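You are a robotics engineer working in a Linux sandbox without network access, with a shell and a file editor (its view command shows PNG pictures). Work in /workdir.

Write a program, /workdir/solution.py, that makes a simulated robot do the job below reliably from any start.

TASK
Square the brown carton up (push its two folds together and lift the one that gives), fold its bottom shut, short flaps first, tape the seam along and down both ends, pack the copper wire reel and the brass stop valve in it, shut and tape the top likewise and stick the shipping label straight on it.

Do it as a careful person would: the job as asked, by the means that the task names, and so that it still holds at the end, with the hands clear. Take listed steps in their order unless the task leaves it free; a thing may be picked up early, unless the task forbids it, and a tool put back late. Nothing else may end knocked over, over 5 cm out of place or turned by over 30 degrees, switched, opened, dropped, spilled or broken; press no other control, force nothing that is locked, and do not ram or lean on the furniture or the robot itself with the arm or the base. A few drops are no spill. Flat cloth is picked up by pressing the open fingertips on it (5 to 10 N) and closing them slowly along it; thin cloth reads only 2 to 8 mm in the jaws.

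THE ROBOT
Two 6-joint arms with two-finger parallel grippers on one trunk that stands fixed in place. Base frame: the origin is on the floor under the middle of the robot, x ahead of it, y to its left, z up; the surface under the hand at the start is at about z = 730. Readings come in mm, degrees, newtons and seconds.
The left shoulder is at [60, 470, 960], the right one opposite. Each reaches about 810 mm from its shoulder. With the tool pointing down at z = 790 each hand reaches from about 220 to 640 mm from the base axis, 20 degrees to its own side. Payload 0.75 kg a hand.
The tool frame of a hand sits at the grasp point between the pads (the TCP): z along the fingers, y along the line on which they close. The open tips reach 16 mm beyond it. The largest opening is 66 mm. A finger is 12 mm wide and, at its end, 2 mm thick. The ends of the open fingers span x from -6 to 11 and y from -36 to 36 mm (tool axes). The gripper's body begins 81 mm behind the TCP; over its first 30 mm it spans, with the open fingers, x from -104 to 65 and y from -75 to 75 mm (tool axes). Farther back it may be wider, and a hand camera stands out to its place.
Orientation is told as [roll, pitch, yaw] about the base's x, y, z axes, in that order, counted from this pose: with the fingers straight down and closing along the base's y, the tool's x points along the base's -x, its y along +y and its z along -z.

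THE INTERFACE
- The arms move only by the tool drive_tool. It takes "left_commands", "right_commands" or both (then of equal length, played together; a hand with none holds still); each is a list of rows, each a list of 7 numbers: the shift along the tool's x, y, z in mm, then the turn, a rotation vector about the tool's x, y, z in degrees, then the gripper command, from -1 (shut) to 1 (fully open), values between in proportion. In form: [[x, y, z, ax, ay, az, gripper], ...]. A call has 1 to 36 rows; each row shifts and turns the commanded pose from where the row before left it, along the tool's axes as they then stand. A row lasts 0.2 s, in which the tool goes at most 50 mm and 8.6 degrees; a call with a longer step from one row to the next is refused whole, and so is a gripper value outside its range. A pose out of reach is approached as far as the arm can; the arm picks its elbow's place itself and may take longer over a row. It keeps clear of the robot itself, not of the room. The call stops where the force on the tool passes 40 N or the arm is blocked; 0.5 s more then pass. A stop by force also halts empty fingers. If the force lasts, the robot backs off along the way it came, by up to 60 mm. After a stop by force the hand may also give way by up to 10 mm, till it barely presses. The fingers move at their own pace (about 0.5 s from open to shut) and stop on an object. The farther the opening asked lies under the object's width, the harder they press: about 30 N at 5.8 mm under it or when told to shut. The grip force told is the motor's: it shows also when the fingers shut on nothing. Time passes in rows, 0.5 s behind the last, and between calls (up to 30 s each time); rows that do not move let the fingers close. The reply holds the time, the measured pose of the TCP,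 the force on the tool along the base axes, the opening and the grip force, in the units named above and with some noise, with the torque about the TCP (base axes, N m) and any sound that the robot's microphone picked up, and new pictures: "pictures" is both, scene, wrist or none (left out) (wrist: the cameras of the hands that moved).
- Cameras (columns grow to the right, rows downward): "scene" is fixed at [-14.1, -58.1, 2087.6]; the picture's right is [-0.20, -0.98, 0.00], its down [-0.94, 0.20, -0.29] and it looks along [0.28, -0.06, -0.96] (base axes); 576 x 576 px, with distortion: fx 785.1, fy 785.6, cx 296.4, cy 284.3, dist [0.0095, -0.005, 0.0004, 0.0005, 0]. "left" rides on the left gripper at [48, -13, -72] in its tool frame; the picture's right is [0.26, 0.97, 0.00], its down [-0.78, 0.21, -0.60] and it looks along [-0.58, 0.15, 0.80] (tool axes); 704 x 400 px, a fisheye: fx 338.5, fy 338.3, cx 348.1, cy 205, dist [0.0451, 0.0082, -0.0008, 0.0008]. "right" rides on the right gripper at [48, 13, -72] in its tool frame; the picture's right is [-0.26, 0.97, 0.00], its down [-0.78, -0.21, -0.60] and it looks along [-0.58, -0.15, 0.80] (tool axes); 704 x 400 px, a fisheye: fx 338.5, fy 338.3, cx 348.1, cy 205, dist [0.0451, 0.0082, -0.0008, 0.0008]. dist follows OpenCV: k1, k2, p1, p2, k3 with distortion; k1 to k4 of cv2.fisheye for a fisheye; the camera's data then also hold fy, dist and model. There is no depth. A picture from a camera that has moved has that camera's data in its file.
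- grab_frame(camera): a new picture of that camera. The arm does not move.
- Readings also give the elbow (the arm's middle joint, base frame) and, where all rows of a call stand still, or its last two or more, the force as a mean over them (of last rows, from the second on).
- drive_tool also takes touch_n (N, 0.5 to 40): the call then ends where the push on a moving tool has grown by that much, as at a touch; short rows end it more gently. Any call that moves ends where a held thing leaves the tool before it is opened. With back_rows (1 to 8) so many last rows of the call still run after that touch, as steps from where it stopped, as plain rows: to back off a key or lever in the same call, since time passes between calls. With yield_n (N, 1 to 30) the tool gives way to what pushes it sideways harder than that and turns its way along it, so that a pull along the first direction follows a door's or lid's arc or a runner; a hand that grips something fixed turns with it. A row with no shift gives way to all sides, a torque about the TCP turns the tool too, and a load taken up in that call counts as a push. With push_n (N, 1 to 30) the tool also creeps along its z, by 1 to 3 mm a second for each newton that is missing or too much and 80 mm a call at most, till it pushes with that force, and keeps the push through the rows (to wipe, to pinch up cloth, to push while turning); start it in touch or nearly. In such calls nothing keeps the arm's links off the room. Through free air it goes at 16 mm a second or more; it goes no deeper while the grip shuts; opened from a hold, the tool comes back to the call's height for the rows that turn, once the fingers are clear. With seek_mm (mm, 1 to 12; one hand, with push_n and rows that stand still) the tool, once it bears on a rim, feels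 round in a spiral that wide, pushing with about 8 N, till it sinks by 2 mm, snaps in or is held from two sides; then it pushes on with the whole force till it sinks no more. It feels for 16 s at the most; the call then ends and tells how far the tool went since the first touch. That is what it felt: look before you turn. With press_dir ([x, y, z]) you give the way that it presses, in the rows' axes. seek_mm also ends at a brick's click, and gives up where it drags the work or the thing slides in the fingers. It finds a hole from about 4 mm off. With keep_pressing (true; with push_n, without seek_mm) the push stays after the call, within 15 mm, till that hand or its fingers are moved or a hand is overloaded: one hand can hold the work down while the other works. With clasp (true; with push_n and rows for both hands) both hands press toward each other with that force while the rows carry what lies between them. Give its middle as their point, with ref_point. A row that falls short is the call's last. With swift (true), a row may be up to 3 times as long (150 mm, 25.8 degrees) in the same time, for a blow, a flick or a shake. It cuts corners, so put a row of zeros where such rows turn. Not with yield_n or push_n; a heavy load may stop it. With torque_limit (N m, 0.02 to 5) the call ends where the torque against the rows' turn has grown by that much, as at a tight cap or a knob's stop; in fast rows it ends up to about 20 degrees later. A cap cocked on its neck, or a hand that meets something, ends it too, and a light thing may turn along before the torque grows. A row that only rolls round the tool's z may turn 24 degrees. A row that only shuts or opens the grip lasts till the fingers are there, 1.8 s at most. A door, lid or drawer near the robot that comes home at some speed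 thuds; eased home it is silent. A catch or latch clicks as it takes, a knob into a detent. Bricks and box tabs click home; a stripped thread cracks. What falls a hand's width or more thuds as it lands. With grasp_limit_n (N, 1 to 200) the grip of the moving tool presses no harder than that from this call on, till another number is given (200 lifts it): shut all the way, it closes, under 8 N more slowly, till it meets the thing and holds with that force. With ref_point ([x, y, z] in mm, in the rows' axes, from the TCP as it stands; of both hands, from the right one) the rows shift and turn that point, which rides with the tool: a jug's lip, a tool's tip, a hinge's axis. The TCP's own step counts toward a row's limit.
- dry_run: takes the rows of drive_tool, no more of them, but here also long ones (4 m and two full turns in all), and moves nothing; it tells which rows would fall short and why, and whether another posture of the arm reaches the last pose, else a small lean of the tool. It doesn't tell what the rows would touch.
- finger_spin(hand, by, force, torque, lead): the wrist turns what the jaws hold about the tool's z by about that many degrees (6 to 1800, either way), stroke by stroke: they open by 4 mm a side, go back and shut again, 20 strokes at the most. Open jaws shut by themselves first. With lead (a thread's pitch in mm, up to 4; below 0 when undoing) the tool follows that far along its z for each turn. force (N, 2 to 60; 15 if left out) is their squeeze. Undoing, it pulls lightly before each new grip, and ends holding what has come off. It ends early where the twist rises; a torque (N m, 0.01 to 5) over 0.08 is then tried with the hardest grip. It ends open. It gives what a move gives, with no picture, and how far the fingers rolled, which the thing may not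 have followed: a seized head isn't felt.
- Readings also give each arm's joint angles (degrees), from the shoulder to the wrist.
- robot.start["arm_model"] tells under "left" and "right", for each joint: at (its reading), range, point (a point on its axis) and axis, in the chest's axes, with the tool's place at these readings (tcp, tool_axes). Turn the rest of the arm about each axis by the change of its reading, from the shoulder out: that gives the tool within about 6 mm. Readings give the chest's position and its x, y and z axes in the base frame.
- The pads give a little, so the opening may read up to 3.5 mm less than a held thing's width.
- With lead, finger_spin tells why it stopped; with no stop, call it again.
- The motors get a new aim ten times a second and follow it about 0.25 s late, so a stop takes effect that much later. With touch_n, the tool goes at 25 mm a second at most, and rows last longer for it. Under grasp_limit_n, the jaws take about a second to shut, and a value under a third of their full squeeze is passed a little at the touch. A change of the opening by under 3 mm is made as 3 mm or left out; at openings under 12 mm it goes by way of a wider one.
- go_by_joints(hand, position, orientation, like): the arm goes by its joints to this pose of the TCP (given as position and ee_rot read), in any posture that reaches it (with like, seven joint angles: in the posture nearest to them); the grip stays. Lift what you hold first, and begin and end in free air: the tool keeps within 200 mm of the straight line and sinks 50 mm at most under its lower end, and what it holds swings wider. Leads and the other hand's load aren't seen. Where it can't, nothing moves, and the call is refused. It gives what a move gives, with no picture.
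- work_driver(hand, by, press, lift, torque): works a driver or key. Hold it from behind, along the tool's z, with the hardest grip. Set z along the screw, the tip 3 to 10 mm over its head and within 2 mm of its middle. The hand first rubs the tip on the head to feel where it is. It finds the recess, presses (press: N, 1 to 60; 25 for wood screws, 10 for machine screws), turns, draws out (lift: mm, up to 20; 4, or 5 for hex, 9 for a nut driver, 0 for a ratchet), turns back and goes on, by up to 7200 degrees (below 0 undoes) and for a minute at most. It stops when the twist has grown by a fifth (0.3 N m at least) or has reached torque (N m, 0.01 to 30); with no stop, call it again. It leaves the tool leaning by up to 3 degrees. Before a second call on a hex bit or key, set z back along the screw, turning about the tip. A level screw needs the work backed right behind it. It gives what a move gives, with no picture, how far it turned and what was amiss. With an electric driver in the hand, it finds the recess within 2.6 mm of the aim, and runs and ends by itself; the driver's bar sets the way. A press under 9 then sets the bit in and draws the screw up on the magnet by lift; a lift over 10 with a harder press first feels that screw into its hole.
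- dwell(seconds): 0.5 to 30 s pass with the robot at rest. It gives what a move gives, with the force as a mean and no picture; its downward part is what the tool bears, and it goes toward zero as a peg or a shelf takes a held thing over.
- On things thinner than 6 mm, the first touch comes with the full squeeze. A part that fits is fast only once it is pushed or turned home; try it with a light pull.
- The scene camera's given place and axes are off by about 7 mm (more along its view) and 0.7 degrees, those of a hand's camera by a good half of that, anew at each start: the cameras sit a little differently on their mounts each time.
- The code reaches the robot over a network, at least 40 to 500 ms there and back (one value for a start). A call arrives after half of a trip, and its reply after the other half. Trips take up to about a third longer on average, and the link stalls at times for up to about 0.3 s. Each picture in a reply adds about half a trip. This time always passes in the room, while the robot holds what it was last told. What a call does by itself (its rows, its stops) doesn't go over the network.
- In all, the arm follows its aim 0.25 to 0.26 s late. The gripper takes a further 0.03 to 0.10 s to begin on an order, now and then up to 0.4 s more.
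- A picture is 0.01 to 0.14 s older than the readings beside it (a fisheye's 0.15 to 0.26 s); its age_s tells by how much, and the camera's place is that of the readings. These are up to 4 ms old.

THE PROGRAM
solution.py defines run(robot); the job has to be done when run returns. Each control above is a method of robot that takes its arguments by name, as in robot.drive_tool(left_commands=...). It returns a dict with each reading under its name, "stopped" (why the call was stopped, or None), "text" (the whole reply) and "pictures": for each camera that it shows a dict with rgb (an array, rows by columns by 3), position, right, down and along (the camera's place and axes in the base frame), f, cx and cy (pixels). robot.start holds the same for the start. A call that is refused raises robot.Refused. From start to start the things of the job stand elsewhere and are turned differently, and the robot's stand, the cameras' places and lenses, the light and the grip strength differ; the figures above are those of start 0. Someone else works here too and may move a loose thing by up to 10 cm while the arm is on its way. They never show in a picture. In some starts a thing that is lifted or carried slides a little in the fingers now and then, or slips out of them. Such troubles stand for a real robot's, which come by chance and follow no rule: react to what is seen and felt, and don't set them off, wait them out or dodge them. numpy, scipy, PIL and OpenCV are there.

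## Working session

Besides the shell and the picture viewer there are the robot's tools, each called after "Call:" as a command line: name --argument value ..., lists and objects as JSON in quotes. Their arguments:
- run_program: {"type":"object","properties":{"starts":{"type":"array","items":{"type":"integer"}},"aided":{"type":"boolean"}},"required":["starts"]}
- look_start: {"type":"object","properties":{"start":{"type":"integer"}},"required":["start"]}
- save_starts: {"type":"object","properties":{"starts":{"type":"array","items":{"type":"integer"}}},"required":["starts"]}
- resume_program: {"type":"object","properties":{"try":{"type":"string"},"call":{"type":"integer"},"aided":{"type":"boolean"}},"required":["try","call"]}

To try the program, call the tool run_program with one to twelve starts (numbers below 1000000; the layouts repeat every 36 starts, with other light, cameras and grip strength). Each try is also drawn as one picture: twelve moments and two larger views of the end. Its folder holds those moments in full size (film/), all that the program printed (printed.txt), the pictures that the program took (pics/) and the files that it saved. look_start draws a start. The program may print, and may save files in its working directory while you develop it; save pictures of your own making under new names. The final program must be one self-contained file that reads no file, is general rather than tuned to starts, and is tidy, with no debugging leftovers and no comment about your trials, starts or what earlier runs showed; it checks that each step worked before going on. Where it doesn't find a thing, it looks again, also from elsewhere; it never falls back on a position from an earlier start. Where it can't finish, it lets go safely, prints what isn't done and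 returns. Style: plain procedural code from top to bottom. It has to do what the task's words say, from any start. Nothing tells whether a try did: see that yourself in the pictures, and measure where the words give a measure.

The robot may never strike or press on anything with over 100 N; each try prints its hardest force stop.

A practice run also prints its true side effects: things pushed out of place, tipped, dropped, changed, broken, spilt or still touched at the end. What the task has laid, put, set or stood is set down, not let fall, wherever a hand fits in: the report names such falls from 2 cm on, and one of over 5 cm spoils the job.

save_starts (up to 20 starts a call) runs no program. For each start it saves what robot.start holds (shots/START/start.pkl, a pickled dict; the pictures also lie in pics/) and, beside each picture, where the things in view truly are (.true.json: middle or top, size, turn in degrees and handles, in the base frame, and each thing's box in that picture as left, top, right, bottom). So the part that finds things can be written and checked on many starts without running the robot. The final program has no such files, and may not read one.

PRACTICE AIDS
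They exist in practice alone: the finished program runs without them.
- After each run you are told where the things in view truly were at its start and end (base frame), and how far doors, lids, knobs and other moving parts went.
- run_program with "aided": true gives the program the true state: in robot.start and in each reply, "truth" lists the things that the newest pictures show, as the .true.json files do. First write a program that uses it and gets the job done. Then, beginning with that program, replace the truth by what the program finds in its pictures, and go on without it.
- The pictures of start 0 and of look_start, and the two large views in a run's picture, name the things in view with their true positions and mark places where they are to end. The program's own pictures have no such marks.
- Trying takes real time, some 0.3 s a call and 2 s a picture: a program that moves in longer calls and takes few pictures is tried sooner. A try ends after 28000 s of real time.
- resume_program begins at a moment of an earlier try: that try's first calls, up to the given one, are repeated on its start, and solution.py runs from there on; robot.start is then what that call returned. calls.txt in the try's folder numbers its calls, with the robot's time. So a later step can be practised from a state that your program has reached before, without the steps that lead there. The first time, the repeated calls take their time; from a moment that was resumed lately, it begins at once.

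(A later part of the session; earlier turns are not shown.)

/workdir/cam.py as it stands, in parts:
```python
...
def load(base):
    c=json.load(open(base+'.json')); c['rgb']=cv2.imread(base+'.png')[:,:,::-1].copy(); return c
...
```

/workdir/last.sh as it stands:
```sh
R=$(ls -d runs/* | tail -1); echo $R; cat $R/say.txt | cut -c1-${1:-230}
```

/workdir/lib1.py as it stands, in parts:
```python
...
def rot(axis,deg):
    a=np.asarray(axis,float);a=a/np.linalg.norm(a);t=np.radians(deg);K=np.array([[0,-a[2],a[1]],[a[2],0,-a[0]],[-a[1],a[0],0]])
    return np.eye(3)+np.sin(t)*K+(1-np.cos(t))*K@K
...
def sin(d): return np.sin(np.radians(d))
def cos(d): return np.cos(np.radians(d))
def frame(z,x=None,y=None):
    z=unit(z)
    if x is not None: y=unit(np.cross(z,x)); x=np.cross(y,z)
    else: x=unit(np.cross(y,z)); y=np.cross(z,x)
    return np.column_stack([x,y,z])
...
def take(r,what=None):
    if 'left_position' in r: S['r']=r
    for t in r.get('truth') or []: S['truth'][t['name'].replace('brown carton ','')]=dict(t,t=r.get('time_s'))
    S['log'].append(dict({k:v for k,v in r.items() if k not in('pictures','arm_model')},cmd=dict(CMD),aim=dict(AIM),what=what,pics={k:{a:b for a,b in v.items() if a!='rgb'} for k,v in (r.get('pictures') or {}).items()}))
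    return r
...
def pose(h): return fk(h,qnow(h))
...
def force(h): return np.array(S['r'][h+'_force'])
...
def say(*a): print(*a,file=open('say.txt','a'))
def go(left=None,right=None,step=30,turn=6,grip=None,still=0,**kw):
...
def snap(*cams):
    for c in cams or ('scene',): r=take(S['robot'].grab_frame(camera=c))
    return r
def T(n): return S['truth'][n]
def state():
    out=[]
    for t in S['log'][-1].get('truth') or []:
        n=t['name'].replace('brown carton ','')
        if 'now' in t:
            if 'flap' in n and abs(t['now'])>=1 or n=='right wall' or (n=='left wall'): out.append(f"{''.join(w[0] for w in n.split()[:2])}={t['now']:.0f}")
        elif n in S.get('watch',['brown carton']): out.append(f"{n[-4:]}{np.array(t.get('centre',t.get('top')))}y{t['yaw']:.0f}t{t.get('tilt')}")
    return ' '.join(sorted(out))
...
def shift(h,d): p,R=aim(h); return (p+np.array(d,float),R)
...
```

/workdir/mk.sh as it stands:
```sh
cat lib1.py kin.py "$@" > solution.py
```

```bash
cd /workdir; cat kin.py; cat e12.py; cat e11b.py 2>/dev/null | head -100; ls runs
```

```text
SIDE={'left':1,'right':-1}
def shoulder(h): return np.array([60.,470.*SIDE[h],960.])
LO=np.array([-175,-104,2,-175,-105,-175.]);HI=np.array([175,70,178,175,126,175.])
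def chain(h,q,ext=None):
    """joint points, axes, tcp, R for six joint angles (deg)"""
    s=-SIDE[h]; p=shoulder(h); R=np.eye(3); pts=[];axs=[]
    for k,(off,ax) in enumerate([((0,0,0),(0,0,s)),((0,0,0),(0,1,0)),((60,0,300),(0,1,0)),((0,0,200),(0,0,s)),((0,0,100),(0,1,0)),((0,0,0),(0,0,s))]):
        p=p+R@np.array(off,float); a=np.array(ax,float); pts.append(p); axs.append(R@a); R=R@rot(a,q[k])
    return np.array(pts),np.array(axs),p+R@np.array([0,0,200.]),R
def fk(h,q):
    _,_,p,R=chain(h,q); return p,R
def jac(h,q):
    pts,axs,p,R=chain(h,q); return np.vstack([np.cross(axs,p-pts).T/1000,axs.T])
def ik(h,p,R,near=None,flip=None):
    s=-SIDE[h]; w=p-200*R[:,2]-shoulder(h); az=np.arctan2(w[1],w[0]); r=np.hypot(w[0],w[1]); d=np.linalg.norm(w); L1=np.hypot(60,300); L2=300
    if d>L1+L2-0.5 or d<60: return None
    a=np.arccos((L1*L1+d*d-L2*L2)/(2*L1*d)); b=np.arccos((L1*L1+L2*L2-d*d)/(2*L1*L2)); off=np.arctan2(60,300)
    q2=np.arctan2(r,w[2])-a-off; q3=np.pi-b+off
    M=(rot((0,0,1),np.degrees(az))@rot((0,1,0),np.degrees(q2+q3))).T@R
    q5=np.arccos(np.clip(M[2,2],-1,1)); q4=np.arctan2(M[1,2],M[0,2]); q6=np.arctan2(M[2,1],-M[2,0])
    A=np.degrees([s*az,q2,q3,s*q4,q5,s*q6]); B=A.copy(); B[3]=(A[3]+360)%360-180; B[4]=-A[4]; B[5]=(A[5]+360)%360-180
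    if flip is not None: return B if flip else A
    if near is None: return A
    return min((A,B),key=lambda q:np.abs(q-near).sum())
def joints(r,h): return np.array(r[h+'_joint angles'])[[0,1,3,4,5,6]]
def main(robot):
    t=T('brown carton'); a=t['yaw']; u=np.array([cos(a),sin(a),0]); v=np.cross(Z,u)
    c=np.array([*t['centre'][:2],TABLE]); A=c-110*u+7*Z; C=c+260*u+9.5*Z
    def hands(M,e,n,gap,bl,br):
        RL=frame(cos(bl)*e-sin(bl)*n,x=-sin(bl)*e-cos(bl)*n);RR=frame(-cos(br)*e-sin(br)*n,x=sin(br)*e-cos(br)*n)
        return (M-e*gap/2-RL@[-3,0,16],RL),(M+e*gap/2-RR@[-3,0,16],RR)
    diag=lambda th:np.sqrt(220**2+150**2+2*220*150*cos(th))
    def report():
        pl,Rl=pose('left');pr,Rr=pose('right');d=np.linalg.norm(pl+Rl@[-3,0,16]-pr-Rr@[-3,0,16]);say(f'      gap {d:.1f} diag {diag(T("left wall")["now"]):.1f} th {T("left wall")["now"]}')
    M=(A+C)/2-6*v
    goj(*hands(M+130*Z,u,Z,390,65,65),grip={'left':0.2,'right':0.2},pictures='both')
    go(*hands(M+25*Z,u,Z,388,65,65),step=20)
    go(*hands(M,u,Z,384,65,65),step=6)
    go(*hands(M,u,Z,350,65,65),step=4,lead=False)
    def path(rows,**kw):
        W=[]
        for th,od,el,h,roll,bl,br,dx in rows:
            Rr=rot(-u,roll); e=cos(el)*u+sin(el)*Z; n=Rr@(cos(el)*Z-sin(el)*u)
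            W.append(hands(M+h*Z+dx*X,e,n,diag(th)-2*od,bl,br))
        go([w[0] for w in W],[w[1] for w in W],**kw);report()
    path([(2,27,0,0,0,65,65,0)],step=4,lead=False)
    path([(10,27,4,14,0,65,65,0),(20,26,9,28,0,65,65,0)],step=4,lead=False)
    path([(40,22,16,50,0,65,65,0),(60,16,24,68,0,60,65,0)],step=8,pictures='both')
    path([(70,14,15,100,0,45,55,-20),(75,13,0,150,0,30,35,-50)],step=12,turn=4,pictures='both')
    path([(75,13,0,170,45,25,25,-70),(75,13,0,150,90,20,20,-80)],step=12,turn=4,pictures='both')
    path([(75,13,0,126,90,20,20,-80),(100,11,0,126,90,20,20,-80)],step=8,pictures='both')
    for th in (110,120,130):
        path([(th,10,0,126,90,20,20,-80)],step=6,still=3)
    for th in (115,100,90):
        path([(th,6,0,119,90,20,20,-80)],step=6,still=2)
    path([(70,0,0,119,90,20,20,-80)],step=6,still=3,pictures='both')
    for i in range(2): take(robot.dwell(seconds=10));say(state())
def gun():
    t=T('red tape gun'); p,R=pose('right'); c=R.T@(t['centre']-p); h=R.T@(t['handles'][0]-p)
    return f"   gun {t['centre']} t{t['tilt']} {t['foot_top_z']} tool: c{c} h{h} w{S['r']['right_gripper_width']} M{S['r']['right_ft_torque']}"
def main(robot):
    S['watch']=['brown carton']
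    piv=13.4; at=np.array([-sin(piv),0,cos(piv)]);bt=-Y;ct=np.array([-cos(piv),0,-sin(piv)]);G=np.column_stack([at,bt,ct]);roller=np.array([-29,18,109])+141*at+50*bt
    def gp(p,psi,b=-Y):
        c=np.cross(Z,b); M=rot(c,psi); R=np.column_stack([M@-Z,M@b,c])@G.T
        return (np.array(p,float)-R@roller,R)
    GRIP['right']=-1
    go(right=gp((400,-300,810),0),step=20)
    go(right=[gp((400,-300,810),0,rot(Z,t)@-Y) for t in (45,90)],step=20)
    RL=frame(-Y*.6-Z*.8,x=Y)
    go(left=tip(np.array([465,0,790]),RL));go(left=tip(np.array([465,0,744]),RL),step=10,pictures='wrist')
    for psi,zz in ((-46,748),(-35,746),(-15,744)):
        go(right=gp((400,-170,790),psi,X),step=20)
        go(right=gp((400,-170,zz),psi,X),step=5,still=4,pictures='wrist',tag=f'press {psi}');say(gun());snap('left')
        go(right=gp((460,-170,zz),psi+8,X),step=5,pictures='wrist');say(gun())
        r=go(right=gp((480,-170,800),psi+8,X),step=5,pictures='wrist');snap('left')
    snap('scene')
003_start0
004_start1
005_start0
005_start1
006_start1
007_start1
008_start1
009_start1
010_start1
011_start1
012_start1
013_start1
014_start1
015_start1
016_start1
017_start1
018_start1
019_start1
020_start1
021_start1
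022_start1
```

View /workdir/start0/pics/000_scene.png

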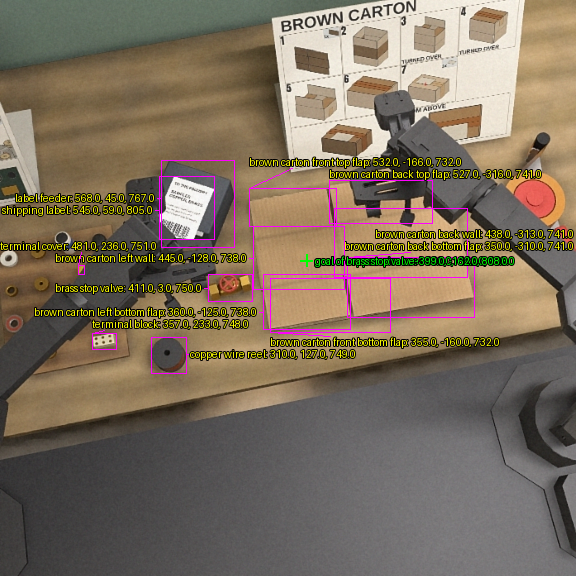

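```bash
cd /workdir; cat runs/022_start1/say.txt | cut -c1-250; ls runs/022_start1 runs/022_start1/*/; python3 -c "
import json;d=json.load(open('shots/1/pics/000_scene.true.json'));
for t in (d if isinstance(d,list) else d.get('things',d)): print(t)
"
```

```text
#1 3.9  |l [464. 149. 881.] e[-2. -1. -3.] F[-1.  2.  3.] w40 |r [ 464. -259.  881.] e[-2. -1. -3.] F[ 7.  2. -3.] w40  lw=2 rton[470.  20. 732.]y-90t0 rw=2
#2 6.1  |l [464. 148. 776.] e[-2. -0. -2.] F[ 0. -0.  3.] w40 |r [ 464. -258.  776.] e[-2.  2. -2.] F[ 1. -0.  2.] w40  lw=2 rton[470.  20. 732.]y-90t0 rw=2
#3 7.8  |l [464. 146. 751.] e[ 0. -0. -1.] F[-5.  3.  3.] w40 |r [ 464. -256.  751.] e[-3.  6. -1.] F[-5. -1.  4.] w40  lw=2 rton[470.  20. 732.]y-90t0 rw=2
#4 9.4  |l [464. 129. 751.] e[ 8. 10. -1.] F[-6.  9.  5.] w40 |r [ 464. -239.  751.] e[ 3. -7. -1.] F[-6. -8.  4.] w40  lw=2 rton[472.  23. 732.]y-91t0 rw=2
#5 11.1  |l [464. 112. 751.] e[19. 28. -1.] F[-7. 18.  9.] w40 |r [ 464. -222.  751.] e[ 12. -24.  -2.] F[ -5. -15.   7.] w40  lw=2 rton[482.  23. 732.]y-91t0 rw=2
      gap 367.8 diag 369.9 th 2.0
#6 14.8  |l [464. 111. 753.] e[23. 26. -1.] F[-7. 15. 13.] w40 |r [ 464. -217.  805.] e[  8. -29. -17.] F[  1. -11.  -4.] w40  lw=14 rton[487.  18. 735.]y-91t1 rw=14
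      gap 365.6 diag 367.3 th 14.0
#7 17.7  |l [464.  92. 754.] e[22. 19. 13.] F[-13.  16.  24.] w40 |r [ 464. -191.  881.] e[ 4. -9.  0.] F[-6. -7.  2.] w40  ft=1 lw=66 rton[487. -12. 744.]y-92t6 rw=66
      gap 311.9 diag 311.8 th 66.5
#8 21.4  |l [414.  96. 894.] e[ 2.  4. -9.] F[ 6. -1. -5.] w40 |r [ 414. -205.  895.] e[ 0. -3. -1.] F[ 2. -2.  1.] w40  ft=1 lw=84 rton[427.  -8. 819.]y-90t31 rw=84
      gap 277.5 diag 277.9 th 84.5
#9 27.8  |l [387.  96. 888.] e[ 5.  5. -2.] F[1. 1. 3.] w40 |r [ 387. -206.  888.] e[ 1. -4. -1.] F[-1. -2.  1.] w39  ft=1 lw=76 rt=1 rton[382.  -6. 840.]y-109t41 rw=76
      gap 278.9 diag 294.2 th 76.3
#10 30.3  |l [387.  72. 864.] e[ 5.  3. -3.] F[-4.  5.  4.] w40 |r [ 387. -182.  864.] e[ 1. -0. -1.] F[-5. -4.  3.] w39  ft=1 lw=104 rt=1 rton[406. -24. 806.]y-97t41 rw=104
      gap 224.9 diag 234.4 th 104.0
#11 32.2  |l [387.  61. 864.] e[11.  8.  2.] F[-6. 10.  7.] w41 |r [ 387. -171.  864.] e[0. 1. 2.] F[-6. -5.  6.] w40  ft=1 lw=112 rt=1 rton[410. -27. 808.]y-99t44 rw=112
      gap 206.8 diag 214.4 th 112.2
#12 34.3  |l [387.  48. 864.] e[17. 12.  4.] F[-4. 11.  8.] w41 |r [ 387. -158.  864.] e[2. 1. 3.] F[-3. -4.  6.] w40  ft=1 lw=122 rt=1 rton[414. -34. 809.]y-100t45 rw=122
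      gap 186.2 diag 190.3 th 121.7
#13 36.1  |l [387.  35. 864.] e[17. 10.  2.] F[-3.  8.  6.] w40 |r [ 387. -145.  864.] e[2. 0. 1.] F[-5. -6.  4.] w39  ft=1 lw=135 rton[412. -50. 808.]y-102t44 rw=135
      gap 159.7 diag 155.7 th 135.0
#14 38.2  |l [387.  59. 857.] e[ 2.  3. -5.] F[ 4. -2. -3.] w40 |r [ 387. -169.  857.] e[-2. -1. -1.] F[ 1. -0.  1.] w39  ft=1 lw=120 rton[403. -41. 801.]y-96t39 rw=120
      gap 199.1 diag 196.0 th 119.5
#15 40.1  |l [387.  77. 857.] e[-0.  2. -9.] F[ 5. -3. -7.] w40 |r [ 387. -187.  857.] e[-2. -1. -4.] F[ 3.  1. -3.] w39  ft=1 lw=104 rton[399. -26. 801.]y-97t36 rw=104
      gap 235.3 diag 233.2 th 104.5
#16 41.5  |l [387.  88. 857.] e[-1.  2. -8.] F[ 5. -2. -6.] w40 |r [ 387. -198.  857.] e[-3. -0. -4.] F[ 3.  1. -6.] w39  ft=1 lw=95 rton[396. -17. 804.]y-99t34 rw=95
      gap 257.0 diag 255.0 th 95.1
#17 43.8  |l [387. 114. 857.] e[-1.  2. -6.] F[ 3. -2. -5.] w40 |r [ 387. -224.  857.] e[-1.  0. -3.] F[ 5.  2. -5.] w39  ft=1 lw=71 rton[403.   1. 782.]y-96t27 rw=71
      gap 307.4 diag 304.5 th 70.7
ft=1 lw=70 rton[399.   1. 779.]y-94t26 rw=70
ft=1 lw=70 rton[399.   1. 780.]y-94t26 rw=70
runs/022_start1:
calls.txt
film
film.png
log.pkl
pics
printed.txt
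say.txt
solution.py

runs/022_start1/film/:
00_0s.png
01_4s.png
02_9s.png
03_18s.png
04_21s.png
05_28s.png
06_30s.png
07_36s.png
08_42s.png
09_55s.png
10_65s.png
11_65s.png

runs/022_start1/pics/:
000_left.json
000_left.png
000_right.json
000_right.png
000_scene.json
000_scene.png
001_left.json
001_left.png
001_right.json
001_right.png
001_scene.json
001_scene.png
009_left.json
009_left.png
009_right.json
009_right.png
009_scene.json
009_scene.png
010_left.json
010_left.png
010_right.json
010_right.png
010_scene.json
010_scene.png
011_left.json
011_left.png
011_right.json
011_right.png
011_scene.json
011_scene.png
012_left.json
012_left.png
012_right.json
012_right.png
012_scene.json
012_scene.png
021_left.json
021_left.png
021_right.json
021_right.png
021_scene.json
021_scene.png
{'name': 'brown carton', 'centre': [470.0, 20.0, 732.0], 'size': [220.0, 101.0, 4.0], 'yaw': -90.0, 'tilt': 0, 'foot_top_z': [730.0, 733.0]}
{'name': 'copper wire reel', 'centre': [317.0, 237.0, 749.0], 'size': [54.0, 54.0, 38.0], 'yaw': 128.0, 'tilt': 0, 'foot_top_z': [730.0, 768.0], 'box': [199, 312, 234, 345]}
{'name': 'brown carton inside', 'top': [425.0, 20.0, 808.0], 'size': [208.0, 138.0], 'yaw': -90.0}
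{'name': 'brass stop valve', 'centre': [433.0, 316.0, 750.0], 'size': [72.0, 32.0, 41.0], 'yaw': -51.0, 'tilt': 0, 'foot_top_z': [730.0, 771.0], 'box': [159, 240, 203, 277]}
{'name': 'shipping label', 'centre': [565.0, 255.0, 805.0], 'size': [76.0, 114.0, 0.0], 'yaw': -90.0, 'tilt': 0, 'foot_top_z': [804.0, 806.0], 'box': [194, 144, 247, 213]}
{'name': 'brown carton front bottom flap', 'centre': [381.0, 20.0, 732.0], 'handles': [[351.0, 56.0, 732.0]], 'moves': 'turns', 'axis': [0.0, 1.0, 0.0], 'pivot': [419.0, 20.0, 732.0], 'now': 0.0, 'shut_open': [90.0, 0.0], 'box': [282, 288, 372, 328]}
{'name': 'brown carton left bottom flap', 'centre': [385.0, 55.0, 738.0], 'handles': [[355.0, 31.0, 739.0]], 'moves': 'turns', 'axis': [0.0, -1.0, 0.03], 'pivot': [423.0, 55.0, 738.0], 'now': 0.0, 'shut_open': [90.0, 0.0], 'box': [283, 276, 370, 326]}
{'name': 'brown carton back bottom flap', 'centre': [381.0, -130.0, 741.0], 'handles': [[351.0, -165.0, 741.0]], 'moves': 'turns', 'axis': [0.0, -1.0, 0.0], 'pivot': [419.0, -130.0, 741.0], 'now': 0.0, 'shut_open': [90.0, 0.0], 'box': [370, 291, 497, 344]}
{'name': 'brown carton left wall', 'centre': [470.0, 55.0, 738.0], 'moves': 'turns', 'axis': [-1.0, 0.0, 0.0], 'pivot': [470.0, -20.0, 739.0], 'now': 2.0, 'shut_open': [90.0, 0.0], 'box': [286, 224, 376, 285]}
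{'name': 'brown carton back wall', 'centre': [470.0, -130.0, 741.0], 'moves': 'turns', 'axis': [-1.0, 0.0, 0.0], 'pivot': [470.0, -240.0, 739.0], 'now': 178.0, 'shut_open': [90.0, 0.0], 'box': [371, 230, 502, 301]}
{'name': 'terminal block', 'centre': [407.0, 433.0, 748.0], 'size': [36.0, 18.0, 16.0], 'yaw': -90.0, 'tilt': 0, 'foot_top_z': [740.0, 756.0], 'box': [99, 259, 124, 272]}
{'name': 'terminal cover', 'centre': [531.0, 436.0, 751.0], 'size': [50.0, 32.0, 22.0], 'yaw': -90.0, 'tilt': 0, 'foot_top_z': [740.0, 762.0], 'box': [106, 184, 131, 198]}
{'name': 'brown carton left top flap', 'centre': [555.0, 55.0, 738.0], 'handles': [[585.0, 55.0, 738.0]], 'moves': 'turns', 'axis': [0.0, 1.0, -0.03], 'pivot': [517.0, 55.0, 738.0], 'now': 0.0, 'shut_open': [90.0, 0.0], 'box': [293, 183, 378, 232]}
{'name': 'brown carton front top flap', 'centre': [559.0, 20.0, 732.0], 'handles': [[589.0, 20.0, 732.0]], 'moves': 'turns', 'axis': [0.0, -1.0, 0.0], 'pivot': [521.0, 20.0, 732.0], 'now': 0.0, 'shut_open': [90.0, 0.0], 'box': [298, 182, 381, 231]}
{'name': 'shaft cap', 'centre': [469.0, 475.0, 746.0], 'size': [22.0, 22.0, 13.0], 'yaw': -90.0, 'tilt': 0, 'foot_top_z': [740.0, 753.0]}
{'name': 'label feeder', 'centre': [591.0, 255.0, 767.0], 'size': [120.0, 118.0, 75.0], 'yaw': -90.0, 'tilt': 0, 'foot_top_z': [730.0, 805.0], 'box': [184, 128, 264, 208]}
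```

```bash
cd /workdir; cat > e13.py <<'E'
def main(robot):
    def report():
        pl,Rl=pose('left');pr,Rr=pose('right');d=np.linalg.norm(pl+Rl@[-3,0,16]-pr-Rr@[-3,0,16]);say(f'      gap {d:.1f} th {T("left wall")["now"]}')
    GRIP['left']=GRIP['right']=.2
    for i in range(3):
        take(robot.dwell(seconds=10)); snap('scene'); say(state(),force('left'),force('right')); report()
    for k in range(8):
        go(shift('left',20*Y-2*Z),shift('right',-20*Y-2*Z),step=8,still=2,pictures='scene');report()
    for i in range(2): take(robot.dwell(seconds=10));snap('scene');say(state())
E
sh mk.sh e13.py; cat runs/022_start1/calls.txt | cut -c1-100; cat runs/013_start1/say.txt | cut -c1-220
```

```text
1 3.9 s drive_tool
2 6.1 s drive_tool
3 7.8 s drive_tool
4 9.4 s drive_tool
5 11.1 s drive_tool
6 14.8 s drive_tool
7 17.7 s drive_tool
8 21.4 s drive_tool
9 27.8 s drive_tool
10 30.3 s drive_tool
11 32.2 s drive_tool
12 34.3 s drive_tool
13 36.1 s drive_tool
14 38.2 s drive_tool
15 40.1 s drive_tool
16 41.5 s drive_tool
17 43.8 s drive_tool
18 54.7 s dwell
19 65.3 s dwell
#1 3.9  |l [460. 149. 873.] e[-1. -1. -2.] F[0. 1. 3.] w33 |r [ 460. -259.  873.] e[-2. -0. -3.] F[ 7.  2. -3.] w33  lw=2 rton[470.  20. 732.]y-90t0 rw=2
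#2 6.0  |l [460. 147. 773.] e[-1.  0. -1.] F[ 1. -0.  3.] w33 |r [ 460. -257.  773.] e[-4.  3. -1.] F[ 1. -1.  2.] w33  lw=2 rton[470.  20. 732.]y-90t0 rw=2
#3 7.7  |l [460. 145. 751.] e[ 2. -1. -0.] F[-4.  4.  6.] w33 |r [ 460. -255.  753.] e[-4.  5. -2.] F[-5. -1.  3.] w33  lw=2 rton[470.  20. 732.]y-90t0 rw=2
#4 8.5 settle |l [460. 145. 751.] e[ 3. -2. -0.] F[ 3. -0.  4.] w33 |r [ 460. -255.  753.] e[-2.  3. -2.] F[-2. -2.  1.] w33  lw=2 rton[470.  20. 732.]y-90t0 rw=2
#5 10.2 --10 2 |l [460. 129. 751.] e[6. 9. 0.] F[-6.  9.  6.] w33 |r [ 460. -239.  753.] e[ 3. -8. -2.] F[-4. -7.  3.] w33  lw=2 rton[471.  22. 732.]y-90t0 rw=2
#6 11.8 --26 2 |l [460. 113. 751.] e[12. 24. -0.] F[-13.  21.  16.] w34 |r [ 460. -223.  753.] e[ 10. -25.  -3.] F[ -8. -15.   2.] w33  lw=2 rton[475.  21. 732.]y-91t0 rw=2
#7 13.1 --26 6 |l [460. 113. 751.] e[13. 24. -0.] F[-10.  17.  14.] w34 |r [ 460. -223.  763.] e[  8. -26. -13.] F[ -1. -11.  -4.] w33  lw=2 rton[476.  20. 732.]y-91t0 rw=2
#8 14.4 --26 10 |l [460. 113. 751.] e[13. 24. -0.] F[-9. 17. 13.] w34 |r [ 460. -221.  774.] e[  8. -28. -16.] F[ -0. -10.  -4.] w33  lw=3 rton[477.  20. 733.]y-91t0 rw=3
#9 15.6 --24 14 |l [460. 115. 751.] e[13. 21. -0.] F[-8. 16. 13.] w34 |r [ 460. -221.  784.] e[  9. -28. -14.] F[ 2. -9. -5.] w33  lw=6 rton[477.  20. 734.]y-90t1 rw=6
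#10 17.1 --20 20 |l [460. 119. 751.] e[13. 17. -0.] F[-4. 12. 12.] w34 |r [ 460. -220.  799.] e[  8. -27. -15.] F[ -0. -10.  -3.] w33  lw=7 rton[477.  20. 738.]y-90t3 rw=7
#11 19.2 --14 30 |l [460. 125. 751.] e[13. 12. -0.] F[5. 4. 9.] w33 |r [ 460. -215.  823.] e[ 10. -28. -14.] F[-1. -9. -3.] w33  lw=8 rton[477.  21. 744.]y-90t6 rw=8
#12 21.9 --10 45 |l [460. 129. 751.] e[12.  8.  0.] F[5. 1. 6.] w33 |r [ 460. -196.  854.] e[ 12. -21. -11.] F[-0. -9. -0.] w33  lw=40 rton[478.  19. 733.]y-90t0 rw=40
#16 23.4  |l [460. 135. 751.] e[ 8.  5. -0.] F[ 7. -3. -1.] w33 |r [ 460. -201.  854.] e[  6. -11.  -8.] F[ 7.  1. -3.] w33  lw=40 rton[473.  23. 733.]y-90t0 rw=40
#17 24.3 to 45 |r [ 460. -201.  854.] e[  6. -11.  -8.] F[ 6.  1. -3.] w33  lw=40 rton[473.  23. 733.]y-90t0 rw=40
#18 25.7 back 34.4 |r [ 460. -220.  832.] e[ 0. -3. -2.] F[ 0. -1.  2.] w33  lw=32 rton[472.  24. 733.]y-90t1 rw=32
#19 26.8 back 28.4 |r [ 460. -228.  819.] e[-0. -2. -3.] F[-0. -0.  2.] w33  lw=26 rton[472.  24. 733.]y-90t1 rw=26
#20 27.9 back 22.4 |r [ 460. -235.  805.] e[-0. -1. -1.] F[ 1. -0.  2.] w33  lw=21 rton[472.  25. 732.]y-90t0 rw=21
#21 28.9 back 16.4 |r [ 460. -240.  790.] e[-2.  0. -1.] F[ 1. -1.  2.] w33  lw=16 rton[472.  25. 732.]y-90t0 rw=16
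#22 30.0 back 10.399999999999999 |r [ 460. -244.  775.] e[-2.  1. -2.] F[2. 1. 2.] w33  lw=13 rton[472.  25. 732.]y-90t0 rw=13
#23 31.0 back 4.399999999999999 |r [ 460. -246.  759.] e[-3.  2. -2.] F[0. 0. 2.] w33  lw=13 rton[471.  25. 732.]y-90t0 rw=13
#24 33.1 free |r [ 460. -254.  751.] e[-2.  4. -1.] F[0. 1. 5.] w33  lw=13 rton[471.  25. 732.]y-90t0 rw=13
#25 34.5  |l [460. 139. 751.] e[ 2. -4.  6.] F[ 1. -1.  7.] w33 |r [ 460. -242.  774.] e[-3.  0. -6.] F[ 0. -1. -4.] w33  lw=16 rton[474.  21. 732.]y-90t0 rw=16
#26 39.4 to 60 |r [ 460. -169.  878.] e[ 2. -7. -4.] F[-3. -5. -2.] w33  lw=58 rton[475.  17. 738.]y-89t3 rw=58
#27 40.8 back 52.4 |r [ 460. -188.  866.] e[ 0. -2. -4.] F[ 7.  2. -3.] w33  lw=51 rton[475.  18. 737.]y-89t3 rw=51
#28 41.9 back 46.4 |r [ 460. -200.  856.] e[ 1. -2. -2.] F[ 5. -0. -0.] w33  lw=43 rton[475.  20. 740.]y-89t4 rw=43
#29 43.0 back 40.4 |r [ 460. -211.  845.] e[-1. -1. -2.] F[ 1. -0.  2.] w33  lw=38 rton[475.  21. 739.]y-90t4 rw=38
#30 44.0 back 34.4 |r [ 460. -220.  832.] e[-1.  1. -2.] F[0. 0. 3.] w33  lw=34 rton[474.  21. 737.]y-90t3 rw=34
#31 45.1 back 28.4 |r [ 460. -228.  819.] e[-1.  1. -3.] F[0. 1. 2.] w33  lw=31 rton[474.  21. 732.]y-90t0 rw=31
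#32 46.1 back 22.4 |r [ 460. -235.  805.] e[-1.  1. -1.] F[ 1. -0.  2.] w33  lw=25 rton[474.  22. 732.]y-90t0 rw=25
#33 47.2 back 16.4 |r [ 460. -240.  790.] e[-1.  1. -1.] F[ 2. -0.  2.] w33  lw=19 rton[474.  22. 732.]y-90t0 rw=19
#34 48.3 back 10.399999999999999 |r [ 460. -244.  775.] e[-1.  1. -1.] F[ 2. -1.  3.] w33  lw=14 rton[474.  22. 732.]y-90t0 rw=14
#35 50.6 free |r [ 460. -253.  767.] e[-1.  3. -2.] F[1. 1. 2.] w33  lw=13 rton[474.  22. 732.]y-90t0 rw=13
#36 51.6  |l [460. 139. 751.] e[ 1. -4.  7.] F[ 0. -2. 10.] w33 |r [ 460. -242.  774.] e[-3.  0. -5.] F[-0. -1. -4.] w33  lw=14 rton[474.  22. 732.]y-90t0 rw=14
#37 57.7 to 75 |r [ 460. -133.  892.] e[ 0. -4. -1.] F[-6. -6.  0.] w33  lw=76 rton[477.  13. 738.]y-90t3 rw=76
#38 59.0 back 70.1 |r [ 460. -148.  889.] e[ 1. -4. -5.] F[ 6.  4. -2.] w33  lw=71 rton[478.  14. 736.]y-90t2 rw=71
#39 60.1 back 64.1 |r [ 460. -162.  882.] e[ 1. -3. -4.] F[ 6.  3. -2.] w33  lw=64 rton[478.  15. 737.]y-90t3 rw=64
#40 61.2 back 58.099999999999994 |r [ 460. -176.  875.] e[ 0. -2. -4.] F[ 8.  4. -3.] w33  lw=58 rton[478.  17. 737.]y-90t3 rw=58
#41 62.2 back 52.099999999999994 |r [ 460. -189.  866.] e[ 1. -1. -3.] F[ 6.  3. -2.] w33  lw=51 rton[478.  19. 737.]y-90t3 rw=51
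#42 63.3 back 46.099999999999994 |r [ 460. -200.  856.] e[-0. -0. -3.] F[ 5.  2. -1.] w33  lw=45 rton[478.  21. 737.]y-90t3 rw=45
#43 64.3 back 40.099999999999994 |r [ 460. -211.  844.] e[-0.  0. -2.] F[ 0. -0.  2.] w33  lw=42 rton[478.  21. 732.]y-90t0 rw=42
#44 65.4 back 34.099999999999994 |r [ 460. -221.  832.] e[-1.  0. -2.] F[ 1. -0.  3.] w33  lw=36 rton[478.  22. 732.]y-90t0 rw=36
#45 66.5 back 28.099999999999994 |r [ 460. -229.  818.] e[-1.  1. -1.] F[1. 0. 3.] w33  lw=30 rton[478.  22. 732.]y-90t0 rw=30
#46 68.5 free |r [ 460. -240.  811.] e[-2.  2. -2.] F[1. 0. 2.] w33  lw=26 rton[478.  22. 732.]y-90t0 rw=26
#47 69.4  |l [460. 139. 751.] e[ 2. -4.  7.] F[-1. -1. 10.] w33 |r [ 460. -233.  805.] e[-1. -1. -1.] F[-6. -7.  3.] w33  lw=25 rton[478.  22. 732.]y-90t0 rw=25
#48 75.5 to 90 |r [ 460. -101.  897.] e[ 1. -3. -2.] F[-6. -5.  0.] w33  lw=63 rton[478.  19. 772.]y-91t22 rw=63
#49 78.1 back 56.7 |r [ 460. -179.  873.] e[-1. -2. -5.] F[ 9.  4. -2.] w33  lw=46 rton[480.  20. 751.]y-90t10 rw=46
#50 79.2 back 50.7 |r [ 460. -191.  864.] e[-0. -1. -2.] F[ 5.  2. -1.] w33  lw=46 rton[480.  20. 743.]y-90t6 rw=46
#51 80.2 back 44.7 |r [ 460. -203.  853.] e[-1.  0. -1.] F[3. 1. 0.] w33  lw=45 rton[480.  22. 734.]y-90t1 rw=45
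#52 81.3 back 38.7 |r [ 460. -214.  841.] e[-0. -1. -2.] F[1. 0. 3.] w33  lw=40 rton[480.  22. 732.]y-90t0 rw=40
#53 82.3 back 32.7 |r [ 460. -223.  829.] e[-1.  0. -2.] F[ 2. -0.  2.] w33  lw=34 rton[480.  22. 732.]y-90t0 rw=34
#54 83.4 back 26.700000000000003 |r [ 460. -230.  815.] e[-2. -0. -2.] F[ 0. -0.  3.] w33  lw=28 rton[480.  22. 732.]y-90t0 rw=28
#55 84.5 back 20.700000000000003 |r [ 460. -237.  801.] e[-2.  1. -2.] F[-2. -1.  1.] w33  lw=27 rton[480.  22. 732.]y-90t0 rw=27
#56 86.5 free |r [ 460. -247.  793.] e[-2.  2. -3.] F[1. 0. 2.] w33  lw=27 rton[480.  22. 732.]y-90t0 rw=27
#57 87.8  |l [460. 139. 751.] e[ 2. -3.  7.] F[-1. -2. 10.] w33 |r [ 460. -232.  808.] e[-4.  1. -4.] F[ 0. -1. -4.] w33  lw=28 rton[480.  23. 732.]y-90t0 rw=28
#58 95.0 to 105 |r [460. -59. 893.] e[ 6. -8.  0.] F[ -7. -10.   4.] w33  lw=47 rton[482.  34. 799.]y-91t38 rw=47
#59 99.0 back 41.3 |r [ 460. -209.  847.] e[-1. -1. -5.] F[ 6.  2. -2.] w33  lw=42 rton[483.  23. 732.]y-90t0 rw=42
#60 100.3 back 35.3 |r [ 460. -219.  834.] e[-1. -0. -2.] F[ 1. -1.  3.] w33  lw=37 rton[483.  23. 732.]y-90t0 rw=37
#61 101.4 back 29.299999999999997 |r [ 460. -227.  821.] e[-1.  1. -2.] F[2. 0. 3.] w33  lw=31 rton[483.  23. 732.]y-90t0 rw=31
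#62 102.4 back 23.299999999999997 |r [ 460. -234.  807.] e[-1.  1. -2.] F[1. 1. 2.] w33  lw=28 rton[483.  23. 732.]y-90t0 rw=28
#63 103.5 back 17.299999999999997 |r [ 460. -240.  792.] e[-2.  2. -2.] F[1. 2. 3.] w33  lw=28 rton[483.  23. 732.]y-90t0 rw=28
#64 105.5 free |r [ 460. -250.  785.] e[-1.  2. -1.] F[ 1. -0.  2.] w33  lw=28 rton[483.  23. 732.]y-90t0 rw=28
#65 107.0  |l [460. 139. 751.] e[ 3. -3.  7.] F[-1. -1. 10.] w33 |r [ 460. -231.  810.] e[-4.  2. -4.] F[ 1. -0. -5.] w33  lw=29 rton[483.  23. 732.]y-90t0 rw=29
#67 116.1 to 120 |r [460. -20. 878.] e[ 42. -41.  19.] F[-11. -29.  20.] w34  lw=48 rb=4 rton[504.  40. 800.]y-84t39 rw=48
#68 120.8 back 42.4 |r [ 460. -207.  849.] e[ 0. -1. -5.] F[ 8.  2. -3.] w33  lw=43 rb=1 rton[494.  22. 732.]y-91t0 rw=43
#69 121.8 back 36.4 |r [ 460. -217.  837.] e[ 1. -1. -1.] F[ 1. -0.  2.] w33  lw=38 rb=1 rton[494.  22. 732.]y-90t0 rw=38
#70 122.9 back 30.4 |r [ 460. -226.  823.] e[ 1.  0. -1.] F[0. 0. 2.] w33  lw=32 rb=1 rton[494.  23. 732.]y-91t0 rw=32
#71 123.9 back 24.4 |r [ 460. -233.  809.] e[ 1.  0. -1.] F[2. 1. 2.] w33  lw=29 rb=1 rton[494.  23. 732.]y-91t0 rw=29
#72 125.0 back 18.4 |r [ 460. -239.  795.] e[-0.  1. -2.] F[ 2. -0.  2.] w33  lw=29 rb=1 rton[494.  23. 732.]y-91t0 rw=29
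#73 127.0 free |r [ 460. -249.  787.] e[-1.  1. -2.] F[1. 0. 2.] w33  lw=29 rb=1 rton[494.  23. 732.]y-91t0 rw=29
```

Call:
resume_program --try "runs/022_start1" --call 13 --aided true

```text
start 1: the program ran to its end; ended at 105 s after 18 calls; force stops 0; side effects: carton gun is still touched; picture: runs/023_start1/film.png
truly, at the start (base frame, mm): brown carton middle [470.0, 20.0, 732.0], turned -90.0 degrees; copper wire reel middle [317.0, 237.0, 749.0], turned 128.0 degrees; brown carton inside top [425.0, 20.0, 808.0], turned -90.0 degrees; brass stop valve middle [433.0, 316.0, 750.0], turned -51.0 degrees; shipping label middle [565.0, 255.0, 805.0], turned -90.0 degrees; brown carton front bottom flap middle [381.0, 20.0, 732.0], turned to 0.0 degrees (shut 90.0, open 0.0); brown carton left bottom flap middle [385.0, 55.0, 738.0], turned to 0.0 degrees (shut 90.0, open 0.0); brown carton back bottom flap middle [381.0, -130.0, 741.0], turned to 0.0 degrees (shut 90.0, open 0.0); brown carton left wall middle [470.0, 55.0, 738.0], turned to 2.0 degrees (shut 90.0, open 0.0); brown carton back wall middle [470.0, -130.0, 741.0], turned to 178.0 degrees (shut 90.0, open 0.0); terminal block middle [407.0, 433.0, 748.0], turned -90.0 degrees; terminal cover middle [531.0, 436.0, 751.0], turned -90.0 degrees; brown carton left top flap middle [555.0, 55.0, 738.0], turned to 0.0 degrees (shut 90.0, open 0.0); brown carton front top flap middle [559.0, 20.0, 732.0], turned to 0.0 degrees (shut 90.0, open 0.0); shaft cap middle [469.0, 475.0, 746.0], turned -90.0 degrees; label feeder middle [591.0, 255.0, 767.0], turned -90.0 degrees
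truly, at the end (base frame, mm): brown carton middle [402.0, 13.0, 732.0], turned -95.0 degrees; copper wire reel middle [317.0, 237.0, 749.0], turned 128.0 degrees; brown carton inside top [358.0, 17.0, 808.0], turned -95.0 degrees; brass stop valve middle [433.0, 316.0, 750.0], turned -51.0 degrees; shipping label middle [565.0, 255.0, 805.0], turned -90.0 degrees; brown carton left wall middle [411.0, 106.0, 807.0], turned to 75.7 degrees (shut 90.0, open 0.0); brown carton left bottom flap middle [326.0, 114.0, 807.0], turned to 0.0 degrees (shut 90.0, open 0.0); brown carton left top flap middle [495.0, 98.0, 807.0], turned to 0.0 degrees (shut 90.0, open 0.0); red tape gun middle [495.0, -370.0, 759.0], turned 12.0 degrees; brown carton right wall middle [390.0, -116.0, 806.0], turned to 75.7 degrees (shut 90.0, open 0.0); brown carton right top flap middle [474.0, -124.0, 806.0], turned to 0.9 degrees (shut 90.0, open 0.0); brown carton right bottom flap middle [305.0, -108.0, 806.0], turned to -0.0 degrees (shut 90.0, open 0.0); brown carton front bottom flap middle [314.0, 22.0, 732.0], turned to 0.2 degrees (shut 90.0, open 0.0); brown carton back wall middle [399.0, -23.0, 881.0], turned to 104.3 degrees (shut 90.0, open 0.0); label feeder middle [591.0, 255.0, 767.0], turned -90.0 degrees; brown carton back bottom flap middle [310.0, -15.0, 881.0], turned to 0.0 degrees (shut 90.0, open 0.0)
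truly, parts that move: brown carton front bottom flap turns from 90 (shut) to 0 (open) degrees: 0 at the start, 0 to 0.2 on the way, 0.2 at the end; brown carton left bottom flap turns from 90 (shut) to 0 (open) degrees: 0 at the start, 0 to 0 on the way, 0 at the end; brown carton back bottom flap turns from 90 (shut) to 0 (open) degrees: 0 at the start, 0 to 0 on the way, 0 at the end; brown carton left wall turns from 90 (shut) to 0 (open) degrees: 2 at the start, 2 to 135 on the way, 75.7 at the end; brown carton back wall turns from 90 (shut) to 0 (open) degrees: 178 at the start, 45 to 178 on the way, 104.3 at the end; brown carton left top flap turns from 90 (shut) to 0 (open) degrees: 0 at the start, 0 to 0 on the way, 0 at the end; brown carton front top flap turns from 90 (shut) to 0 (open) degrees: 0 at the start, 0 to 1.4 on the way, 0.9 at the end; brown carton back top flap turns from 90 (shut) to 0 (open) degrees: 0 at the start, 0 to 0 on the way, 0 at the end
```

```bash
cd /workdir; sh last.sh
```

```text
runs/023_start1
ft=1 lw=135 rton[413. -51. 807.]y-101t44 [-2.  8.  4.] [-4. -6.  4.]
      gap 160.1 th 135.0
ft=1 lw=135 rton[413. -52. 807.]y-101t44 [-1.  9.  4.] [-2. -6.  5.]
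      gap 160.5 th 135.0
ft=1 lw=135 rton[413. -52. 806.]y-101t43 [-0.  8.  2.] [-2. -6.  4.]
      gap 160.7 th 135.0
#7 70.6  |l [404.  66. 864.] e[-15. -10. -12.] F[ 5. -2. -6.] w40 |r [ 388. -165.  863.] e[-2.  2. -3.] F[ 4.  0. -2.] w39  ft=1 lw=124 rton[404. -47. 801.]y-96t39
      gap 187.1 th 124.5
#8 72.3  |l [404.  86. 862.] e[-16. -11. -13.] F[ 5. -4. -7.] w40 |r [ 388. -185.  861.] e[-3.  2. -5.] F[ 4.  2. -4.] w39  ft=1 lw=109 rton[401. -30. 801.]y-97t36
      gap 226.0 th 108.9
#9 74.1  |l [404. 106. 860.] e[-15. -11. -11.] F[ 5. -3. -5.] w40 |r [ 388. -205.  859.] e[-3.  3. -4.] F[ 3.  2. -4.] w39  ft=1 lw=81 rton[402.  -7. 783.]y-96t28
      gap 265.3 th 80.6
#10 75.8  |l [404. 126. 858.] e[-14. -11. -11.] F[ 5. -2. -6.] w40 |r [ 388. -225.  857.] e[-1.  2. -3.] F[ 4.  1. -3.] w39  ft=1 lw=73 rton[401.  -1. 777.]y-95t24
      gap 305.4 th 73.0
#11 77.5  |l [404. 146. 856.] e[-13. -12.  -9.] F[ 5. -2. -6.] w40 |r [ 388. -245.  855.] e[-1.  3. -2.] F[ 2.  0. -1.] w39  lw=76 rton[402.  13. 732.]y-95t0 rw=76
      gap 344.2 th 75.7
#12 79.3  |l [404. 166. 854.] e[-13. -12.  -9.] F[ 4. -1. -6.] w40 |r [ 388. -265.  853.] e[-2.  4. -2.] F[1. 1. 2.] w39  lw=76 rton[402.  13. 732.]y-95t0 rw=76
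      gap 383.1 th 75.7
#13 81.0  |l [404. 186. 852.] e[-12. -13.  -8.] F[ 5. -2. -6.] w40 |r [ 388. -285.  851.] e[-3.  6. -3.] F[2. 1. 2.] w39  lw=76 rton[402.  13. 732.]y-95t0 rw=76
      gap 420.6 th 75.7
#14 82.8  |l [404. 206. 850.] e[-11. -12.  -6.] F[ 4. -1. -7.] w40 |r [ 388. -305.  849.] e[-3.  5. -5.] F[-3.  0.  3.] w39  lw=76 rton[402.  13. 732.]y-95t0 rw=76
      gap 462.1 th 75.7
lw=76 rton[402.  13. 732.]y-95t0 rw=76
lw=76 rton[402.  13. 732.]y-95t0 rw=76
```

```bash
cd /workdir
cat > e14.py <<'E'
def main(robot):
    u=-Y; M=np.array([464,-55,738.]); GRIP['left']=GRIP['right']=.2
    def hands(M,e,n,gap,bl,br):
        RL=frame(cos(bl)*e-sin(bl)*n,x=-sin(bl)*e-cos(bl)*n);RR=frame(-cos(br)*e-sin(br)*n,x=sin(br)*e-cos(br)*n)
        return (M-e*gap/2-RL@[-3,0,16],RL),(M+e*gap/2-RR@[-3,0,16],RR)
    diag=lambda th:np.sqrt(220**2+150**2+2*220*150*cos(th))
    def report():
        pl,Rl=pose('left');pr,Rr=pose('right');d=np.linalg.norm(pl+Rl@[-3,0,16]-pr-Rr@[-3,0,16]);say(f'      gap {d:.1f} diag {diag(T("left wall")["now"]):.1f} th {T("left wall")["now"]}')
    def path(rows,**kw):
        W=[]
        for th,od,el,h,roll,bl,br,dx in rows:
            Rr=rot(-u,roll); e=cos(el)*u+sin(el)*Z; n=Rr@(cos(el)*Z-sin(el)*u)
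            W.append(hands(M+h*Z+dx*X,e,n,diag(th)-2*od,bl,br))
        go([w[0] for w in W],[w[1] for w in W],**kw);report()
    path([(80,15,0,205,0,20,20,-70)],step=12,turn=4,pictures='scene')
    path([(85,15,0,205,45,15,15,-80)],step=12,turn=4,pictures='scene')
    path([(90,15,0,205,90,10,10,-80)],step=12,turn=4,pictures='both')
    path([(90,15,0,135,90,10,10,-80),(120,13,0,135,90,10,10,-80)],step=8,pictures='scene')
    for th in (130,140,150):
        path([(th,12,0,130,90,10,10,-80)],step=6,still=3,pictures='scene')
    for th in (130,110,95):
        path([(th,6,0,122,90,10,10,-80)],step=6,still=2,pictures='scene')
    path([(70,0,0,120,90,10,10,-80)],step=6,still=3,pictures='scene')
    path([(50,0,0,120,90,10,10,-80)],step=6,still=3,pictures='both')
E
sh mk.sh e14.py
```

```text
(no output)
```

Call:
resume_program --try "runs/022_start1" --call 8 --aided true

```text
start 1: the program ran to its end; ended at 52 s after 12 calls; force stops 1, the hardest at 40 N; side effects: none; picture: runs/024_start1/film.png
truly, at the start (base frame, mm): brown carton middle [470.0, 20.0, 732.0], turned -90.0 degrees; copper wire reel middle [317.0, 237.0, 749.0], turned 128.0 degrees; brown carton inside top [425.0, 20.0, 808.0], turned -90.0 degrees; brass stop valve middle [433.0, 316.0, 750.0], turned -51.0 degrees; shipping label middle [565.0, 255.0, 805.0], turned -90.0 degrees; brown carton front bottom flap middle [381.0, 20.0, 732.0], turned to 0.0 degrees (shut 90.0, open 0.0); brown carton left bottom flap middle [385.0, 55.0, 738.0], turned to 0.0 degrees (shut 90.0, open 0.0); brown carton back bottom flap middle [381.0, -130.0, 741.0], turned to 0.0 degrees (shut 90.0, open 0.0); brown carton left wall middle [470.0, 55.0, 738.0], turned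 to 2.0 degrees (shut 90.0, open 0.0); brown carton back wall middle [470.0, -130.0, 741.0], turned to 178.0 degrees (shut 90.0, open 0.0); terminal block middle [407.0, 433.0, 748.0], turned -90.0 degrees; terminal cover middle [531.0, 436.0, 751.0], turned -90.0 degrees; brown carton left top flap middle [555.0, 55.0, 738.0], turned to 0.0 degrees (shut 90.0, open 0.0); brown carton front top flap middle [559.0, 20.0, 732.0], turned to 0.0 degrees (shut 90.0, open 0.0); shaft cap middle [469.0, 475.0, 746.0], turned -90.0 degrees; label feeder middle [591.0, 255.0, 767.0], turned -90.0 degrees
truly, at the end (base frame, mm): brown carton middle [300.0, -35.0, 853.0], turned -169.0 degrees; copper wire reel middle [317.0, 237.0, 749.0], turned 128.0 degrees; brown carton inside top [315.0, -110.0, 900.0], turned -169.0 degrees; brass stop valve middle [433.0, 316.0, 750.0], turned -51.0 degrees; shipping label middle [565.0, 255.0, 805.0], turned -90.0 degrees; brown carton back wall middle [309.0, -189.0, 856.0], turned to 98.2 degrees (shut 90.0, open 0.0); brown carton back top flap middle [309.0, -190.0, 768.0], turned to 1.4 degrees (shut 90.0, open 0.0); brown carton back bottom flap middle [309.0, -187.0, 945.0], turned to -0.3 degrees (shut 90.0, open 0.0); brown carton left wall middle [414.0, -90.0, 855.0], turned to 81.8 degrees (shut 90.0, open 0.0); brown carton left top flap middle [415.0, -92.0, 770.0], turned to -1.3 degrees (shut 90.0, open 0.0); brown carton left bottom flap middle [414.0, -89.0, 940.0], turned to -1.2 degrees (shut 90.0, open 0.0); brown carton front top flap middle [298.0, -25.0, 766.0], turned to -18.9 degrees (shut 90.0, open 0.0); red tape gun middle [494.0, -359.0, 759.0], turned 4.0 degrees; brown carton front bottom flap middle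 [300.0, -36.0, 942.0], turned to 3.5 degrees (shut 90.0, open 0.0); brown carton right wall middle [195.0, -134.0, 855.0], turned to 81.8 degrees (shut 90.0, open 0.0); brown carton right top flap middle [195.0, -136.0, 770.0], turned to 0.2 degrees (shut 90.0, open 0.0)
truly, parts that move: brown carton front bottom flap turns from 90 (shut) to 0 (open) degrees: 0 at the start, 0 to 17.6 on the way, 3.5 at the end; brown carton left bottom flap turns from 90 (shut) to 0 (open) degrees: 0 at the start, -1.2 to 0.8 on the way, -1.2 at the end; brown carton back bottom flap turns from 90 (shut) to 0 (open) degrees: 0 at the start, -0.3 to 0 on the way, -0.3 at the end; brown carton left wall turns from 90 (shut) to 0 (open) degrees: 2 at the start, 2 to 135 on the way, 81.8 at the end; brown carton back wall turns from 90 (shut) to 0 (open) degrees: 178 at the start, 45 to 178 on the way, 98.2 at the end; brown carton left top flap turns from 90 (shut) to 0 (open) degrees: 0 at the start, -13.3 to 0 on the way, -1.3 at the end; brown carton front top flap turns from 90 (shut) to 0 (open) degrees: 0 at the start, -45.5 to 1.1 on the way, -18.9 at the end; brown carton back top flap turns from 90 (shut) to 0 (open) degrees: 0 at the start, 0 to 11.3 on the way, 1.4 at the end
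```

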